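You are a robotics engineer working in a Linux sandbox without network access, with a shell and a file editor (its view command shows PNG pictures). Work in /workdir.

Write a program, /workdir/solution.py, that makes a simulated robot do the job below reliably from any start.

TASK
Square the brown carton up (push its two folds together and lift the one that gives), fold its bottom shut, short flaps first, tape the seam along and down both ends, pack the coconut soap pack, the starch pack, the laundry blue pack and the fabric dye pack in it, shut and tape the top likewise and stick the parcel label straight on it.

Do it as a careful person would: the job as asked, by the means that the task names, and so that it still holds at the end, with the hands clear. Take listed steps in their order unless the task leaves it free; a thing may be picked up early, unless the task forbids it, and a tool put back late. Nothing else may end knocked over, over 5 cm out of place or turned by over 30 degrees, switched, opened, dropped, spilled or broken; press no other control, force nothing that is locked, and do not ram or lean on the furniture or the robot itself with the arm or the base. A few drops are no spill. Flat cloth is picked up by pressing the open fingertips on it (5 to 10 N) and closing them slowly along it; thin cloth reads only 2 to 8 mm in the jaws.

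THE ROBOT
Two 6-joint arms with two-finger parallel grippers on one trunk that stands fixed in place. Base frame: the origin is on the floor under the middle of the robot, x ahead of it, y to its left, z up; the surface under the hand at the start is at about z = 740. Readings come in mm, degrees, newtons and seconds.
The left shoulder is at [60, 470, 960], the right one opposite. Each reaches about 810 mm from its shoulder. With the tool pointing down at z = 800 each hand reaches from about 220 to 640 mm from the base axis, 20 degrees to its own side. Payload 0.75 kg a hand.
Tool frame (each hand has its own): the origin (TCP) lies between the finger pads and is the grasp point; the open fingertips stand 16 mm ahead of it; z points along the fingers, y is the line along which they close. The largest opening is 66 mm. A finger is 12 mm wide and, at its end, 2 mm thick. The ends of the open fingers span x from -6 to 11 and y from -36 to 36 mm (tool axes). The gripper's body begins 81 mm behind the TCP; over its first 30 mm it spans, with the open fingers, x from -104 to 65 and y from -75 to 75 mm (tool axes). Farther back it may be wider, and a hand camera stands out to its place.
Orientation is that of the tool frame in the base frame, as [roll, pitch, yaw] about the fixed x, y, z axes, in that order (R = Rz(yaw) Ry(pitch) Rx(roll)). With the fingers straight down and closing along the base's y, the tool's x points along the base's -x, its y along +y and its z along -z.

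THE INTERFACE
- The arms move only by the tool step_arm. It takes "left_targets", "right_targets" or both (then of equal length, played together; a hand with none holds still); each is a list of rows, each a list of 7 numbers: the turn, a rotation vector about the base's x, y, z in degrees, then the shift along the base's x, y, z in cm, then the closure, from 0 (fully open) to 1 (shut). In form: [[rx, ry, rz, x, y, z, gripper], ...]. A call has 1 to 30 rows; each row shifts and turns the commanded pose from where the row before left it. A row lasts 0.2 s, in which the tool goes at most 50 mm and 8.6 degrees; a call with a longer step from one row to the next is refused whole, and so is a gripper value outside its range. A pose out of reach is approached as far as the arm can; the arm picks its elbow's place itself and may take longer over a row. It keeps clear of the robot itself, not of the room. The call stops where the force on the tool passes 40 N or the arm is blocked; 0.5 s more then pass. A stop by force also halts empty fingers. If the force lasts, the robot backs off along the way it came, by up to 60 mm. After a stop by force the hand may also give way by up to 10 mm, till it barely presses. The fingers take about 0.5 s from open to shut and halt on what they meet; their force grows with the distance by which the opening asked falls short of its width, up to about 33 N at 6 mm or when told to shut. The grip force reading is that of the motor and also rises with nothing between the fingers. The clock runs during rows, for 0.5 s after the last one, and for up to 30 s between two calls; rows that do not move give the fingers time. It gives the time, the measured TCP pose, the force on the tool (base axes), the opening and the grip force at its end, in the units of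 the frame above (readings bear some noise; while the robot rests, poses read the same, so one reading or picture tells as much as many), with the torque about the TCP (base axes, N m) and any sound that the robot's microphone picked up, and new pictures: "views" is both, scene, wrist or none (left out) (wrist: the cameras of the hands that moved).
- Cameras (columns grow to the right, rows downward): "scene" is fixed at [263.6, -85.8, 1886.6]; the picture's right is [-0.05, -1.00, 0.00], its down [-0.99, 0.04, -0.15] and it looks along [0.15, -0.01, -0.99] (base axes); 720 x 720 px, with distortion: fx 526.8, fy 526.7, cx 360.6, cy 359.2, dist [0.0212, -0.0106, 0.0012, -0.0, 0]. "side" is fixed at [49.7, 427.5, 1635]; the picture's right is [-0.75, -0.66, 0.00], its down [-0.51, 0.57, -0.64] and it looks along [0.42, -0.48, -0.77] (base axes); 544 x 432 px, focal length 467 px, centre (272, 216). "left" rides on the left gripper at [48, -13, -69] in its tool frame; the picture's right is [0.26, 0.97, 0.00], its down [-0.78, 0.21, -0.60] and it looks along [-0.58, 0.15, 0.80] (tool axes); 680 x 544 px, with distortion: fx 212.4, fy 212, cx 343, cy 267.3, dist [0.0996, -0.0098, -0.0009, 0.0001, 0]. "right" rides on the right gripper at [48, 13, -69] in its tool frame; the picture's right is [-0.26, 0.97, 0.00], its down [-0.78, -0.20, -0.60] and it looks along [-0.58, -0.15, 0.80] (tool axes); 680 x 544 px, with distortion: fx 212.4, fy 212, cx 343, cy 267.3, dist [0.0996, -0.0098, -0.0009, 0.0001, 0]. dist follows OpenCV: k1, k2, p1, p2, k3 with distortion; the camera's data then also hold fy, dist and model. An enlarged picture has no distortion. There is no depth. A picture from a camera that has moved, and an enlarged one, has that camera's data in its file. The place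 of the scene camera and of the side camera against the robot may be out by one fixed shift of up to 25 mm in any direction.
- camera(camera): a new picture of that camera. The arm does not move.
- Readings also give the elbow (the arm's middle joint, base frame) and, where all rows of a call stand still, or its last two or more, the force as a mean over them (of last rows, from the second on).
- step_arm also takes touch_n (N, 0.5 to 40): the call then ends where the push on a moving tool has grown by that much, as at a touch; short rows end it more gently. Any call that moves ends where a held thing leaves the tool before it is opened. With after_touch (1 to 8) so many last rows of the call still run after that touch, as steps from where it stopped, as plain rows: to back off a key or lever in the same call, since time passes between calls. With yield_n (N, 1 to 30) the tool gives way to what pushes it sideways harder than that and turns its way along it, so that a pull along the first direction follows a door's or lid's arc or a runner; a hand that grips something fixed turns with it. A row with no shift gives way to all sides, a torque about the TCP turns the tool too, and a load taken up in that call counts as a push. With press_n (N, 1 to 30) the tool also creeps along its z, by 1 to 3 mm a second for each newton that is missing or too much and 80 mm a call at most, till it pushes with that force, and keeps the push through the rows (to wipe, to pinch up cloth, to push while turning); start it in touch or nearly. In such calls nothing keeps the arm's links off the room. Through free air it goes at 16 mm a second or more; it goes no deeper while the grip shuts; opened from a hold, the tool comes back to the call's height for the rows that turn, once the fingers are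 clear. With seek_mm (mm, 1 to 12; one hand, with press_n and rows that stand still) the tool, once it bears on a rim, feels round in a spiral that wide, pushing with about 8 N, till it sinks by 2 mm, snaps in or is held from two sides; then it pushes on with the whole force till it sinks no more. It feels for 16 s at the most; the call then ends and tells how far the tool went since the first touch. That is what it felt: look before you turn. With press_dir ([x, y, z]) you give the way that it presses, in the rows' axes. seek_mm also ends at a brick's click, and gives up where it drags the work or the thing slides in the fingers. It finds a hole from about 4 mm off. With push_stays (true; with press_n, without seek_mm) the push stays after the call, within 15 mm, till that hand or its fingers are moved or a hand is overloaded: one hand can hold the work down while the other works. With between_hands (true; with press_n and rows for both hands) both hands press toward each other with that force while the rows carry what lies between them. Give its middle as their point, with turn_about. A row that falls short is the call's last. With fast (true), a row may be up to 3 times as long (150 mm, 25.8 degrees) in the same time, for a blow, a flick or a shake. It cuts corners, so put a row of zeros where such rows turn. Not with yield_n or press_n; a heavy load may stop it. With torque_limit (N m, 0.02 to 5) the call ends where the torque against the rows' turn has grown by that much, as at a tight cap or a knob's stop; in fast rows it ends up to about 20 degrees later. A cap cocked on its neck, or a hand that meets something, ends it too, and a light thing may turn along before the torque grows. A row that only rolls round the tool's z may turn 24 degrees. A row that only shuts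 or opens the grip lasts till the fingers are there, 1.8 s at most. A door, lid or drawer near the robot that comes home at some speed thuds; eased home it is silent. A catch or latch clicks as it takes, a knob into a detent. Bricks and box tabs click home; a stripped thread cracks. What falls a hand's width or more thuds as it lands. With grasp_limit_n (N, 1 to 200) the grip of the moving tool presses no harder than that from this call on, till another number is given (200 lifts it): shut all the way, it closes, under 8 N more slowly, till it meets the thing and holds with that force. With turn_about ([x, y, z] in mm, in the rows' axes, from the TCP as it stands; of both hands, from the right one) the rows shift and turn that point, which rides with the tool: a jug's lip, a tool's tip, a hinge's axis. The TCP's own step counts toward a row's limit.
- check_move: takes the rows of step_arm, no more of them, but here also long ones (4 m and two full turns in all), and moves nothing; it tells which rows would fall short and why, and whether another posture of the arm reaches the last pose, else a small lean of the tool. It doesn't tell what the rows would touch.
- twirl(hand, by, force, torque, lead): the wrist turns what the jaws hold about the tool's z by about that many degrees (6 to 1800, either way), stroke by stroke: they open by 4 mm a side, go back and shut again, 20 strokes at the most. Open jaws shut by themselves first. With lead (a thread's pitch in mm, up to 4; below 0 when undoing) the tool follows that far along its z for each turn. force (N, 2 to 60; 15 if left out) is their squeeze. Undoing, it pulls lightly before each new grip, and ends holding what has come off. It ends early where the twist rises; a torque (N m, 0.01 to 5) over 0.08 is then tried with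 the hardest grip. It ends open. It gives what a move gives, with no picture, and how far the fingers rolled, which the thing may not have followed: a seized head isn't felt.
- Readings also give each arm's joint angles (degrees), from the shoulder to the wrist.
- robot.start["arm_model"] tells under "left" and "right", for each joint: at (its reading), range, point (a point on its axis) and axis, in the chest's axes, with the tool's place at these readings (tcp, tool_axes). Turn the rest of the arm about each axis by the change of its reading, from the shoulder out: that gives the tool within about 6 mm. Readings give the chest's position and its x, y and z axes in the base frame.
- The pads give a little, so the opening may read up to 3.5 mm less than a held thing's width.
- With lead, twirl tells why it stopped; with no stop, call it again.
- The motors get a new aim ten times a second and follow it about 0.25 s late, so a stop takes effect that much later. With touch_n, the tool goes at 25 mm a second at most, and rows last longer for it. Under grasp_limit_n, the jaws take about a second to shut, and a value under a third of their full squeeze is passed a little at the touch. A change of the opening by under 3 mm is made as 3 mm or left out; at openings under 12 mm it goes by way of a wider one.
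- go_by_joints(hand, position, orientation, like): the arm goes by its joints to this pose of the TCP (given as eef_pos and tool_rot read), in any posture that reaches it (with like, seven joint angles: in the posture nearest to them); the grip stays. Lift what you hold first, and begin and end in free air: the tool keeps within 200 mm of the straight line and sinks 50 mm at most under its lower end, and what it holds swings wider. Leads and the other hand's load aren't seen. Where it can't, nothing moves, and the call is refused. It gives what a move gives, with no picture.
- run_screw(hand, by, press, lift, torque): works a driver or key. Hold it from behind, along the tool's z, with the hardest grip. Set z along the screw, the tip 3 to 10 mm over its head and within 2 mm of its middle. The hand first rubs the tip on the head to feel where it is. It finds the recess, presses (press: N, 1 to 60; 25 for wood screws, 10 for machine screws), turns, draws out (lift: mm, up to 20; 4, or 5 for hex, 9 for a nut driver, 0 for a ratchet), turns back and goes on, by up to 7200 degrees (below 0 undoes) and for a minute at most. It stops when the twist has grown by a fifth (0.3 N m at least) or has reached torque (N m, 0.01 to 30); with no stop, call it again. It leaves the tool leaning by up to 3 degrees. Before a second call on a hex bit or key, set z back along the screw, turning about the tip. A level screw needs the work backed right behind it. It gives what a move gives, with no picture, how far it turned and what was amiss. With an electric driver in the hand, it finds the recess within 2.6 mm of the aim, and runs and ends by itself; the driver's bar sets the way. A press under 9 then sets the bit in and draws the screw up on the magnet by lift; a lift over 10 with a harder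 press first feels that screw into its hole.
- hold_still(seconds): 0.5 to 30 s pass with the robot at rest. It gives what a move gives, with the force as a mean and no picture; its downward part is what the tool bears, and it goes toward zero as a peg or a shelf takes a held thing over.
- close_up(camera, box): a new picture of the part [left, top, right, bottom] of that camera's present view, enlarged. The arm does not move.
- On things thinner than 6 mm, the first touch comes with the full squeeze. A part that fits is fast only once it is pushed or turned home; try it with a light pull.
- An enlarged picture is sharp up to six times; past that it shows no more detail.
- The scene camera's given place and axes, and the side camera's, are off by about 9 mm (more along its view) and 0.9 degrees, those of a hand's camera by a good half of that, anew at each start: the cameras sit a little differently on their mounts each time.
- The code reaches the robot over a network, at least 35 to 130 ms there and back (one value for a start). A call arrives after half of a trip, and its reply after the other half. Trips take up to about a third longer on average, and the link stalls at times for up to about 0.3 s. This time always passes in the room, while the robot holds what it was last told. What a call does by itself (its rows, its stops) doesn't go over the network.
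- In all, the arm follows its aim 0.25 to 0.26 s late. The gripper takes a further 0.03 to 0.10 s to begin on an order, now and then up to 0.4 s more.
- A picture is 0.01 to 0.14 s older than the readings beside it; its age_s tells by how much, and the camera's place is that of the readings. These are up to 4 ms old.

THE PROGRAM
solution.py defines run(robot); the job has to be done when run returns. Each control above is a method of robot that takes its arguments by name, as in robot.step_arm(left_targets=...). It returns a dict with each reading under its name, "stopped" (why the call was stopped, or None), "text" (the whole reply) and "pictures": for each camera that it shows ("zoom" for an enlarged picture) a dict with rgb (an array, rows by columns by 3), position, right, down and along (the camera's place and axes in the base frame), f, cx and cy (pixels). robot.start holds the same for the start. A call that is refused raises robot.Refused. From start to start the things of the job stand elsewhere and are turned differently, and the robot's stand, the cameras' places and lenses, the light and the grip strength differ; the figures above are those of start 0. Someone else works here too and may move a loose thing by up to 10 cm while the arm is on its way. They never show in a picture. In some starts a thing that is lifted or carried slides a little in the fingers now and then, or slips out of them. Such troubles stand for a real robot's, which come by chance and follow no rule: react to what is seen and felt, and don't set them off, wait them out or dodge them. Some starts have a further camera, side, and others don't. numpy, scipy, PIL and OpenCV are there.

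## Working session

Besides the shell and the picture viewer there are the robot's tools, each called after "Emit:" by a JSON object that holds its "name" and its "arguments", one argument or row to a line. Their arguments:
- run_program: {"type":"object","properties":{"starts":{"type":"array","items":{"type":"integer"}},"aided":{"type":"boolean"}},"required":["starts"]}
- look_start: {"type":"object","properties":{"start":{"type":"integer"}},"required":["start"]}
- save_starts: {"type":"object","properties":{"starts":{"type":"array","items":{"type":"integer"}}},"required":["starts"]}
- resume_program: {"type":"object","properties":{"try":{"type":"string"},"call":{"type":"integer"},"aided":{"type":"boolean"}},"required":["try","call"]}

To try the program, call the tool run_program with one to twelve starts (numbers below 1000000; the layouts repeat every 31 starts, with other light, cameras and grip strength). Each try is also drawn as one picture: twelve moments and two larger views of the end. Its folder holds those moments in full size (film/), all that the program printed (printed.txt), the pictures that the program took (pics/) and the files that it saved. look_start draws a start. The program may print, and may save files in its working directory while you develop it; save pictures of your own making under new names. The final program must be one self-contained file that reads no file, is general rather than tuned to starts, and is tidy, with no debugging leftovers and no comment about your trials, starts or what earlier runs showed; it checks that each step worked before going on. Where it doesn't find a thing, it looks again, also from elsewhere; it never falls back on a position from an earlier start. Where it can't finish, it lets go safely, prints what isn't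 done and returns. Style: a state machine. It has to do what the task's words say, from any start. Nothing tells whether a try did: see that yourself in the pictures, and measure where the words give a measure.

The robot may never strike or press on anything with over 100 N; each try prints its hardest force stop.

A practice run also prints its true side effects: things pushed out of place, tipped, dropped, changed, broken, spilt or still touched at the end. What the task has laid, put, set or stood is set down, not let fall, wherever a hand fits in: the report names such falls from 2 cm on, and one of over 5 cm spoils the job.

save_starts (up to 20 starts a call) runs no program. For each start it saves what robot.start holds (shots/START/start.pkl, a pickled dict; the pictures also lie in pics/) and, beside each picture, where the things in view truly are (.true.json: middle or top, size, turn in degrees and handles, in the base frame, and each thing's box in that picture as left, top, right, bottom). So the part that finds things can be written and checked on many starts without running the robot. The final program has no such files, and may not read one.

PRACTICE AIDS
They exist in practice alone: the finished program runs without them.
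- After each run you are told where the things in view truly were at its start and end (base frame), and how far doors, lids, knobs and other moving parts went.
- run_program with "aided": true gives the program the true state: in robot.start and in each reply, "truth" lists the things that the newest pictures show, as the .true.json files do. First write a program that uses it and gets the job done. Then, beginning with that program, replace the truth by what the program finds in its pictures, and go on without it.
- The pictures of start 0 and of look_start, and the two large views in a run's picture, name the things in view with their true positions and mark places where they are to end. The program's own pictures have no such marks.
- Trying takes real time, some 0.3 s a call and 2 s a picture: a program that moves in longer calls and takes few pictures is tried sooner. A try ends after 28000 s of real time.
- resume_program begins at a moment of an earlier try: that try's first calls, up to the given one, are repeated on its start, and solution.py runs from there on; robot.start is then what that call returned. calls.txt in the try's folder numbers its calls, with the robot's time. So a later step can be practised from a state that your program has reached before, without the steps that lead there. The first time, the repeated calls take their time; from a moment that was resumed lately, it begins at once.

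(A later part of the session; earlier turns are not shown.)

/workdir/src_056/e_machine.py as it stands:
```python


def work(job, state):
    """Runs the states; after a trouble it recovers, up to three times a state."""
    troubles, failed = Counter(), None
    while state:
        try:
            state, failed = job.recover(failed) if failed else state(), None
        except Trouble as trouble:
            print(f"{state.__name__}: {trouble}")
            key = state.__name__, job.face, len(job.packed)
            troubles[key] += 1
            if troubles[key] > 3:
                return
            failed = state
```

```bash
cd /workdir && sed -n 480,960p src/d_job.py; cat src/e_machine.py
```

```text
        def plan(option):
            side, lean = option
            start, end, ways = G.at(GUN_BALANCE[0]), goal.at(GUN_BALANCE[0]), []
            for k in np.linspace(0, 1, 7):
                P = Place(*(start + (end - start) * k)[:2], G.heading + wrap(goal.heading - G.heading) * k).moved(-GUN_BALANCE[0])
                R = leaning(P.n * side, (-P.u, lean))
                ways.append(Way(P.at(*GUN_GRIP) + Z * GUN_HEIGHT + R @ FINGERTIPS, R))
            return {"right": [Way(ways[0].p + Z * 120, ways[0].R, 0.25), *ways, Way(ways[-1].p + Z * 120, R)]}

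        option = body.choose([(side, lean) for lean in (GUN_LEAN, 8, 25) for side in (1, -1)], plan)
        body.swing({"right": plan(option)["right"][0]})
        G = self.confirm("tape gun", "right")
        _, at, *sliding, above = plan(option)["right"]
        self.take_handle(at, 200)
        body.move({"right": sliding}, 10, 5)
        body.grip("right", 0.4)
        body.move({"right": above}, 15)
        if not self.find_gun().near(goal, 15, 12):
            raise Trouble("the tape gun did not slide to its place")

    def lifting(self, G):
        """The waypoints that raise the handle of the gun lying at G, with its nose on the table, and then lift it."""
        def plan(twist):
            H = Place(*G.at(*GUN_GRIP)[:2], G.heading + twist)
            ways = []
            for droop, lean in zip(np.linspace(0, GUN_ANGLE, 5), np.linspace(GUN_LEAN, 0, 5)):
                R = leaning(-H.n, (-H.u, lean))
                handle = Z * (GUN_HEIGHT + GUN_GRIP[2]) - H.u * GUN_NOSE
                ways.append(Way(H.at(GUN_NOSE) + turn(H.n * droop) @ handle + R @ FINGERTIPS, R))
            return {"right": [Way(ways[0].p + Z * 120, ways[0].R), *ways, Way(ways[-1].p + Z * 110, R)]}

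        return plan(self.body.choose(sorted(range(-16, 17), key=abs), plan, 1.5))["right"]

    def fetch_gun(self):
        """Grips the handle lightly and raises it, so that the gun swings in the jaws with its nose on the table."""
        body, arm, home = self.body, self.body.arms["right"], self.gun_home
        G = self.find_gun()
        if arm.leeway(self.lifting(G)) < 0:
            self.gun_home = home
            self.slide_gun(home)
        body.swing({"right": self.lifting(self.seen["tape gun"].place)[0]._replace(grip=0.25)})
        _, flat, *raised, lifted = self.lifting(self.confirm("tape gun", "right"))
        self.take_handle(flat, 12)
        self.gun_axes = np.stack([vec(cos(GUN_ANGLE), 0, sin(GUN_ANGLE)), -Y, vec(sin(GUN_ANGLE), 0, -cos(GUN_ANGLE))], 1)
        arm.weight, arm.weight_at = GUN_WEIGHT * 0.75, ZERO
        body.move({"right": raised}, 10)
        body.grip("right", 1.0, grasp_limit_n=200)
        arm.weight, arm.weight_at = GUN_WEIGHT, self.gun_axes @ (GUN_BALANCE - GUN_GRIP)
        body.move({"right": lifted}, 14)
        self.check_gun()
        return self.hold_flaps

    def check_gun(self):
        """Measures how the gun sits in the fingers and makes its roller the working point."""
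        arm = self.body.arms["right"]
        hold = self.body.holds("right") and self.eyes.gun_in_hand((self.gun_axes @ -GUN_GRIP, self.gun_axes))
        if not hold:
            raise Trouble("the tape gun does not sit in the fingers")
        handle, self.gun_axes = hold
        arm.point = handle + self.gun_axes @ GUN_ROLLER
        arm.load = [cylinder(handle + self.gun_axes @ vec(x, y, 0), self.gun_axes, radius + 14, 34) for x, y, radius in GUN_DISCS]

    def roller(self, u, z, tilt, push=ZERO):
        """The roller's middle over the seam, z above the shut flaps, the handle tilted toward the far end."""
        K = self.carton
        R = turn(-K.n * tilt) @ np.stack([-Z, K.u, -K.n], 1) @ self.gun_axes.T
        return Way(K.at(u, 0, SEAM_HEIGHT[self.face] + z), R, None, push)

    def hold_flaps(self):
        """Presses both long flaps down with the open left hand."""
        body = self.body
        K = self.carton
        top = SEAM_HEIGHT[self.face]
        R = leaning(K.n, (-K.u, 45))
        body.swing({"left": Way(K.at(-40, 0, top + 100), R, 0.15)})
        self.confirm("carton", "scene", "left")
        body.move({"left": [Way(K.at(5, 0, top + 65)), Way(K.at(5, 0, top + 47))]}, 12)
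        body.settle("left")
        body.move({"left": [Way(K.at(5, 0, top + 27), push=-Z * 8), Way(K.at(5, 0, top + 4), R, 0.5, -Z * 22)]}, 5)
        return self.start_tape

    def start_tape(self):
        """Rolls the tape up the near end."""
        body, K, roller, depth = self.body, self.carton, self.roller, TAPE_DOWN[self.face][0]
        body.swing({"right": roller(ROLLING + 45, 25, 0)})
        self.check_gun()
        body.move({"right": [roller(ROLLING + 25, -15, -8), roller(ROLLING + 18, -depth, -8)]}, 15)
        body.settle("right", within=2)
        body.sounds, self.taping = [], True
        body.move({"right": roller(ROLLING, -depth, -8, -K.u * 8)}, 4)
        body.move({"right": roller(ROLLING, -10, -8, -K.u * 8)}, 4)
        if "rip" not in body.sounds:
            self.taping = False
            self.nudge({"right": K.u * 25})
            raise Trouble("the tape did not take hold")
        return self.round_edge

    def round_edge(self):
        """Lifts the roller clear of the near edge and rolls the first part of the seam."""
        body, roller = self.body, self.roller
        body.move({"right": [roller(ROLLING + 4, 10, -4), roller(ROLLING + 4, 27, 0)]}, 8)
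        body.move({"right": [roller(104, 25, 8), roller(104, 12, 10, -Z * 14), roller(62, 12, 10, -Z * 14)]}, 8)
        return self.shift_hold

    def shift_hold(self):
        """Moves the left hand off the seam, while the roller keeps the flaps down."""
        body, K, top = self.body, self.carton, SEAM_HEIGHT[self.face]
        self.nudge({"left": Z * 18}, 6)
        body.move({"left": [Way(K.at(-20, 10, top + 35), grip=1.0),
                            Way(K.at(-50, 58, top + 25), leaning(K.n, (K.n, 42), (-K.u, 20)))]}, 12)
        self.track_carton()
        body.move({"left": [Way(self.carton.at(-50, 58, top + 3)), Way(push=-Z * 22)]}, 6)
        return self.tape_seam

    def tape_seam(self):
        """Rolls the rest of the seam, up to the far edge."""
        body = self.body
        body.move({"right": self.roller(-96, 12, 10, -Z * 14)}, 8)
        behind = np.clip(body.miss("right") @ self.carton.u, 0, 10)
        self.track_carton()
        body.move({"right": self.roller(-102 - behind, 12, 10, -Z * 14)}, 4)
        return self.tape_far_end

    def tape_far_end(self):
        """Carries the tape over the far edge and rolls it down the wall."""
        body, K, roller = self.body, self.carton, self.roller
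        over = [roller(-ROLLING - 10, 17, 20), roller(-ROLLING - 20, 0, 45), roller(-ROLLING - 18, -20, 55)]
        body.move({"right": over}, 6, 5)
        body.sounds = []
        body.move({"right": roller(-ROLLING, -21, 55, K.u * 8)}, 4)
        body.move({"right": roller(-ROLLING, -TAPE_DOWN[self.face][1], 55, K.u * 8)}, 4)
        if "rip" not in body.sounds:
            body.move({"right": [*over[:0:-1], roller(-ROLLING - 10, 27, 20), roller(-96, 25, 10)]}, 8, 5)
            raise Trouble("the tape did not stick to the far end")
        return self.cut_tape

    def cut_tape(self):
        """Tips the blade into the tape."""
        body, depth = self.body, TAPE_DOWN[self.face][1]
        for rise, tilt in ((0, 47), (0, 41), (0, 36), (1, 31), (6, 26), (12, 20)):
            if "snap" not in body.sounds:
                blade = max(0, 25 * cos(tilt) - 10 * sin(tilt) - ROLLER_RADIUS)
                body.move({"right": self.roller(-ROLLING - blade, rise - depth, tilt, self.carton.u * 7)}, 3, 3)
        if "snap" not in body.sounds:
            raise Trouble("the tape was not cut")
        self.taping = False
        self.done.add(f"tape the {self.face}")
        return self.clear_seam

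    def clear_seam(self):
        body, K, roller = self.body, self.carton, self.roller
        body.move({"right": [Way(body.aim("right")[0] - K.u * 33 + Z * 5, push=ZERO), roller(-ROLLING - 45, 0, 25),
                             roller(-ROLLING - 20, 50, 5)]}, 14)
        self.nudge({"left": Z * 30})
        self.nudge({"left": Z * 60 + K.n * 30 - K.u * 40}, 25)
        self.park("left")
        body.move({"right": roller(ROLLING + 45, 40, 5)})
        return self.lay_gun_down

    def lay_gun_down(self):
        body, arm = self.body, self.body.arms["right"]
        arm.point = FINGERTIPS
        above, flat, *raised, lifted = self.lifting(self.gun_home)
        body.swing({"right": lifted})
        body.move({"right": raised[-1]}, 10)
        arm.unload()
        body.move({"right": [*raised[-2::-1], Way(flat.p - Z * 2, flat.R)]}, 10)
        body.grip("right", 0.25, grasp_limit_n=200)
        body.move({"right": above}, 15)
        return self.tidy_gun

    def tidy_gun(self):
        if not self.find_gun().moved(GUN_BALANCE[0]).near(self.gun_home.moved(GUN_BALANCE[0]), 28, 18):
            self.slide_gun(self.gun_home)
        self.done.add("put the tape gun back")
        return self.check_seam

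    def check_seam(self):
        flaps = self.find_carton(standing(self.face, 90, 90, 12), standing(self.face, 88, 53, 12)).shape[1::2]
        if f"tape the {self.face}" not in self.done:
            return self.fetch_gun
        if flaps.min() < 75:
            self.done.remove(f"tape the {self.face}")
            raise Trouble("the flaps did not stay shut")
        return self.turn_over if self.face == "bottom" else self.fetch_label

    # ---- turning it over and packing it

    def turn_over(self):
        """Squeezes the carton by its long walls; the open left hand rolls it about the tip of the shut right hand."""
        body = self.body
        K, S, aloft = self.carton, self.choose_station("top"), Place(375, -10, -28)
        balance, wall = 96, WIDTH / 2 + CARD

        def hold(P, z, lean, roll, gap=0.0, push=18):
            aim = -P.n * sin(lean) - Z * cos(lean)
            left = Way(P.at(0, wall + gap + 8.5 * cos(lean), z), axes(aim, turn(P.n * roll) @ -P.u), 0.45, -P.n * push)
            right = Way(P.at(0, -wall - gap - 4, z), leaning(P.n, (-P.n, 52), (P.u, 35)), 1.0, P.n * push)
            return left, right

        def both(poses, *pace):
            body.move(dict(zip(HANDS, map(list, zip(*poses)))), *pace)

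        def rolled(way):
            return [hold(aloft, 205, 90, way * a) for a in (0, 60, 120, 180)]

        for arm in body.arms.values():
            arm.point = FINGERTIPS + X * 2.5
        way = body.choose((1, -1), lambda way: {"left": [pose[0] for pose in rolled(way)]})
        body.swing(dict(zip(HANDS, hold(K, 215, 60, 0, 30, 0))))
        self.confirm("carton", "scene", *HANDS)
        both([hold(K, balance, 60, 0, 14, 0)], 15)
        body.settle(*HANDS)
        both([hold(K, balance, 60, 0, 0, 0), hold(K, balance, 60, 0)], 4)
        both([hold(K, balance + 40, 60, 0)], 12)
        if (body.miss("right") - body.miss("left")) @ K.n > 25:
            raise Trouble("the carton is not between the hands")
        both([hold(K, 195, 70, 0), *rolled(way)], 12, 6)
        self.face, self.station = "top", S
        rest = SEAM_HEIGHT["bottom"] - balance
        both([hold(S, 150, 72, 180), hold(S, rest + 15, 66, 180)], 12, 5)
        both([hold(S, rest - 2, 66, 180), hold(S, rest - 2, 66, 180, 0, 0), hold(S, rest, 66, 180, 14, 0)], 4)
        both([hold(S, 215, 55, 180, 30, 0)], 15)
        for arm in body.arms.values():
            arm.unload()
        self.find_carton(standing("top", 0, 0, 3), near=S)
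        return self.spread_flaps

    def spread_flaps(self):
        """Bends the long flaps outward, to make room for the hand."""
        body, K = self.body, self.carton

        def both(poses, step):
            body.move({hand: [self.at_long_flap(K, hand, *pose) for pose in poses] for hand in HANDS}, step)

        body.swing({hand: self.at_long_flap(K, hand, 0, 110, -30) for hand in HANDS})
        self.confirm("carton", "scene", *HANDS)
        both([(0, 62, -24)], 14)
        body.settle(*HANDS, within=2.5)
        both([(0, 60, -11), (-10, 60, -10, -2), (-20, 60, -8, -3), (-35, 58, -6, -5), (-50, 58, -5, -6), (-65, 58, -4, -7)], 5)
        body.wait(3)
        both([(-45, 60, -6, -2), (-25, 62, -14), (-10, 115, -20)], 12)
        if self.find_carton(standing("top", 0, SPREAD["top"]), standing("top", 0, -10, 12)).shape[1::2].max() > -22:
            raise Trouble("a long flap did not stay spread")
        return self.fetch_pack

    def next_pack(self):
        return next((name for name in PACKS if f"pack the {name}" not in self.done), None)

    def fetch_pack(self):
        """Takes the next pack from wherever it lies."""
        body, K, name = self.body, self.carton, self.next_pack()
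        try:
            P = self.find_from_above("left", lying_pack(name), self.seen[name].place, (130, 130), range(-90, 90, 10))
        except Trouble:
            P = self.find_from_above("left", lying_pack(name), K.moved(0, 40), (260, 260), range(-90, 90, 10))
        (_, width, height), lean = PACKS[name][0], PACKING[name][2]
        toward = unit((P.centre - SHOULDER["left"]) * [1, 1, 0])
        obstacles = [Block(K, 227, 250, 180)]
        if Block(K, LENGTH, WIDTH, 100).distance(P.centre[None]) < 0:
            obstacles = [wall for side in (1, -1) for wall in (Block(K.moved(side * (LENGTH / 2 + 50)), 100, 300, 175),
                                                               Block(K.moved(0, side * (WIDTH / 2 + 50)), 300, 100, 105))]

        def plan(option):
            roll, more, facing, pull = option
            F = Place(*P.centre[:2], P.heading + facing)
            R = turn(F.u * roll) @ leaning(F.n, (-F.u, lean + more))
            tip = F.at(0, 0, TRAY_FLOOR + height - PACK_BITE)
            above = tip + Z * 40 - R[:, 2] * 30
            return {"left": [Way(p, R) for p in (above + Z * 140 - toward * pull, above + Z * 60 - toward * pull / 2, above, tip)]}

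        option = body.choose(product((0, 8, -8, 16, -16), (0, 8, -8, 14), (0, 180), (0, 80, 130)), plan, 6, obstacles)
        high, over, _, _ = plan(option)["left"]
        body.swing({"left": high._replace(grip=0.0)})
        body.move({"left": over})
        P = self.confirm(name, "left")
        *lifted, at = plan(option)["left"]
        body.move({"left": [lifted[-1], at]}, 14)
        body.settle("left")
        if abs(body.grip("left", 1.0) - width) > 6:
            body.grip("left", 0.0)
            raise Trouble(f"the {name} is not in the fingers")
        body.move({"left": lifted[::-1]}, 14)
        return self.stow_pack

    def stow_pack(self):
        body, K, name = self.body, self.carton, self.next_pack()
        (length, width, height), (u, n, lean) = PACKS[name][0], PACKING[name]
        roll, low = 12 * np.sign(n), FLOOR + height - PACK_BITE + 10

        def inside(u, n, z, lean, roll=0):
            return Way(K.at(u, n, z), turn(K.u * roll) @ leaning(K.n, (-K.u, lean)))

        def plan(lean):
            return {"left": [inside(-40, 0, 240, 25), inside(-12, 0, 140, max(lean, 10)),
                             inside((u - 12) / 2, n / 3, 95, lean, roll / 3), inside(u, n * 0.85, low + 25, lean, roll)]}

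        lean = body.choose([lean + more for more in (0, 4, 8, 12)], plan)
        outside, entry = inside(-140, 40, 250, 25), plan(lean)["left"]
        body.swing({"left": outside})
        self.confirm("carton", "scene", "right")
        body.move({"left": entry[:2]}, 16)
        body.settle("left", within=2)
        body.move({"left": [*entry[2:], inside(u, n - 4 * np.sign(n), low, lean, roll)]}, 8)
        body.grip("left", 1 - (width + 8) / FULL_OPENING)
        body.move({"left": [*entry[::-1], outside]}, 16)
        slot = self.find_carton(standing("top", 0, SPREAD["top"])).place.moved(u, n)
        spots = np.mgrid[-length / 3:length / 3:9j, -width / 3:width / 3:5j, FLOOR + height:200:200].T[0]
        if self.eyes.look(["scene"], slot.centre, 200)[0].evidence(BROWN, slot.placed(spots)).mean() > 0.3:
            raise Trouble(f"the {name} is not in its place in the carton")
        self.done.add(f"pack the {name}")
        return self.fetch_pack if self.next_pack() else self.fold_short_flaps

    # ---- the label

    def at_label(self, F, u, z, dip, grip=None):
        """The right fingertips on a label that points along F.u and slopes down by dip."""
        askew, up = self.label_hold
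        along, normal = F.u * cos(dip) - Z * sin(dip), F.u * sin(dip) + Z * cos(dip)
        return Way(F.at(u, 0, z), axes(along * cos(askew) + F.n * sin(askew), normal * up), grip)

    def label_place(self):
        return self.carton.moved(0, LABEL_ASIDE)

    def label_ways(self, F):
        """Brings the label's far end down on the carton and lowers the near end round it."""
        top, free = SEAM_HEIGHT["top"], LABEL[0] - LABEL_BITE
        arc = [self.at_label(F, LABEL[0] / 2 - free * cos(slope), top + 3 + free * sin(slope), dip)
               for slope, dip in ((48, 38), (36, 36), (24, 34), (13, 33), (5, 32))]
        return [Way(arc[0].p + Z * 50, arc[0].R), *arc]

    def fetch_label(self):
        body = self.body
        L, F = self.find_label(), self.label_place()
        bite, shelf = LABEL_BITE - LABEL[0] / 2, FEEDER[2]
        between = Way(vec(400, -280, 1050), leaning(-X))

        def plan(option):
            *self.label_hold, dip = option
            poses = ((bite - 45, shelf + 70, dip, 0.55), (bite - 30, shelf + 12, dip), (bite, shelf, dip),
                     (bite - 12, shelf + 35, dip), (bite - 15, shelf + 150, dip))
            return {"right": [*[self.at_label(L, *pose) for pose in poses], between, *self.label_ways(F)]}

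        options = [(askew, 1, dip) for dip in (35, 42, 50) for askew in (30, 40, 20, 50, 60)]
        option = body.choose(options, plan)
        body.swing({"right": plan(option)["right"][0]})
        L = self.confirm("label", "scene", "right")
        before, at, *lifted = plan(option)["right"][1:5]
        body.move({"right": before}, 12)
        body.settle("right")
        body.move({"right": at}, 6)
        body.settle("right")
        body.grip("right", 1.0)
        body.move({"right": lifted}, 8)
        body.swing({"right": between})
        return self.lay_label

    def lay_label(self):
        """Allows for how the label sits in the fingers, lays it down and pins it with the left hand before letting go."""
        body, top = self.body, SEAM_HEIGHT["top"]
        F = self.label_place()
        body.swing({"right": self.label_ways(F)[0]})
        self.confirm("carton", "scene", "left")
        tips = body.pose("right")[0]
        T = Place(*tips[:2], F.heading)
        held = self.find([held_label(tips[2] - TABLE, 45)], T, (20, 20), range(-24, 25, 6),
                         lambda attempt: self.from_aside(attempt, ["left"]))
        twist, bite = wrap(held.place.heading - T.heading) * cos(held.shape[0]), LABEL[0] / 2 - LABEL_BITE
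        above, *arc = self.label_ways(F.moved(-bite, 0, -twist).moved(bite, -T.local(held.place.centre)[1]))
        body.move({"right": above})
        body.swing({"left": Way(F.at(35, 50, top + 90), leaning(F.u, (F.n, 36), (-F.u, 5)), 1.0)})
        body.move({"right": arc[0]}, 10)
        body.settle("right")
        self.label_hold = None
        body.move({"right": arc[1:]}, 6)
        body.move({"left": [Way(F.at(30, 5, top + 30)), Way(F.at(30, 0, top + 1)), Way(push=-Z * 10)]}, 8)
        body.move({"left": Way(F.at(0, 0, top + 1))}, 6)
        body.grip("right", 0.75)
        body.move({"right": [Way(arc[-1].p - F.u * 28 + Z * 6), Way(arc[-1].p - F.u * 45 + Z * 90)]}, 6)
        self.nudge({"left": Z * 50})
        self.park("right")
        return self.press_label

    def press_label(self):
        body = self.body
        F, top = self.label_place(), SEAM_HEIGHT["top"]
        R = leaning(F.n, (-F.u, 28))
        body.swing({"left": Way(F.at(0, 0, top + 50), R, 0.2)})
        for u, grip in ((0, 0.2), (44, 0.2), (44, 0.8), (-44, 0.8), (-44, 0.2)):
            body.move({"left": [Way(F.at(u, 0, top + 20), grip=grip), Way(F.at(u, 0, top + 3)), Way(push=-Z * 12),
                                Way(push=ZERO), Way(F.at(u, 0, top + 20))]}, 10)
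        self.nudge({"left": Z * 60})
        K = self.find_carton(standing("top", 90, 90, 3)).place
        L = self.find([flat_label(top)], self.label_place(), (50, 50), range(-24, 25, 6), self.from_aside).place
        corners = np.abs(K.local(upright_box(L, (*LABEL, 0), 0, WHITE)[0][1])).max(0)
        if abs(wrap(L.heading - K.heading, 180)) > 8 or corners[0] > END_WALL or corners[1] > WIDTH / 2 + 2 * CARD:
            print("The label is on the carton, but not straight on its top.")
        else:
            self.done.add("stick the label on")
        return None

    # ---- after a trouble

    def recover(self, failed):
        """Takes the hands out of the work, looks at how things stand and gives the state to go on from."""
        body = self.body
        if body.holds("right") and body.arms["right"].weight:
            return self.recover_with_gun(failed)
        if failed == self.stow_pack and body.holds("left"):
            self.withdraw("left")
            self.find_carton(self.seen["carton"].thing, hands=["right"])
            return failed
        if failed == self.lay_label and self.label_hold:
            return self.recover_label()
        self.release(failed)
        if failed in (self.make_room, self.square, self.stand_up):
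            seen = self.find_carton(lying(FLAT, 0.2), lying(20), lying(50), lying(83), standing("bottom", 0, 0, 3))
            if len(seen.shape) == 1 and seen.shape[0] < 70:
                return self.size_up
            self.done.add("square the carton up")
            return self.stand_up if len(seen.shape) == 1 else self.fold_short_flaps
        if failed in (self.fold_short_flaps, self.fold_long_flaps):
            seen = self.find_carton(*[standing(self.face, short, long, 15) for short, long
                                      in ((85, SPREAD[self.face]), (85, 0), (88, 53), (45, SPREAD[self.face]), (0, SPREAD[self.face]))])
            return self.fold_long_flaps if seen.shape[1::2].max() > 30 else self.fold_short_flaps
        if self.gun_handled or failed in (self.fetch_gun, self.check_seam):
            return self.tidy_gun
        if failed == self.turn_over and self.face == "top":
            self.find_carton(standing("top", 0, 0, 3), near=self.station)
            return self.spread_flaps
        if failed == self.spread_flaps:
            self.find_carton(standing("top", 0, 0, 12), standing("top", 0, SPREAD["top"], 12))
        elif self.done:
            self.find_carton(self.seen["carton"].thing)
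        return {self.stow_pack: self.fetch_pack, self.lay_label: self.press_label}.get(failed, failed)

    def recover_with_gun(self, failed):
        """Goes on along the seam where the tape is still joined to it; otherwise puts the gun down first."""
        if not self.taping:
            self.withdraw("right", "left")
            self.park("left")
            return self.lay_gun_down
        self.body.steady(*HANDS)
        self.track_carton()
        return {self.start_tape: self.round_edge, self.tape_far_end: self.tape_seam}.get(failed, failed)

    def recover_label(self):
        """Keeps the fingers shut on the label, unless it is seen to be on the feeder still."""
        self.withdraw("right", "left")
        self.find_carton(self.seen["carton"].thing)
        try:
            self.find_label()
        except Trouble:
            return self.lay_label
        return self.fetch_label

    def release(self, failed):
        """Sets down what is being carried, lets go and takes the hands clear."""
        body = self.body
        self.taping = False
        if failed == self.turn_over and body.arms["left"].point[0]:
            self.set_down(*HANDS)
            across = unit(body.aim("left")[0] - body.aim("right")[0])
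            self.nudge({"left": across * 15, "right": -across * 15})
        for hand in HANDS:
            if body.arms[hand].grip == 1 and body.opening(hand) > 2 and failed != self.fetch_label:
                self.set_down(hand)
        self.let_go(*HANDS)

    def give_up(self, failed):
        """Leaves the work as it is, with the tape gun back on the table and the hands clear."""
        def lay_gun_down():
            if self.body.holds("right") and self.body.arms["right"].weight:
                self.withdraw("right", "left")
                self.lay_gun_down()

        for step in (lay_gun_down, lambda: self.release(failed), lambda: self.park(*HANDS)):
            try:
                step()
            except Trouble as trouble:
                print(f"While letting go: {trouble}.")


def work(job, state):
    """Runs the states; after a trouble it recovers and goes on, up to three times for each state of a step."""
    troubles, failed = Counter(), None
    while state:
        try:
            state, failed = job.recover(failed) if failed else state(), None
        except Trouble as trouble:
            print(f"{state.__name__}: {trouble}.")
            key, failed = (state.__name__, job.face, job.next_pack()), state
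            troubles[key] += 1
            if troubles[key] > 3:
                return job.give_up(failed)


def run(robot):
    job = Job(robot)
    work(job, job.get_ready)
    undone = [step for step in STEPS if step not in job.done]
    print(f"Not done: {'; '.join(undone)}." if undone else "The parcel is packed, taped and labelled.")
```

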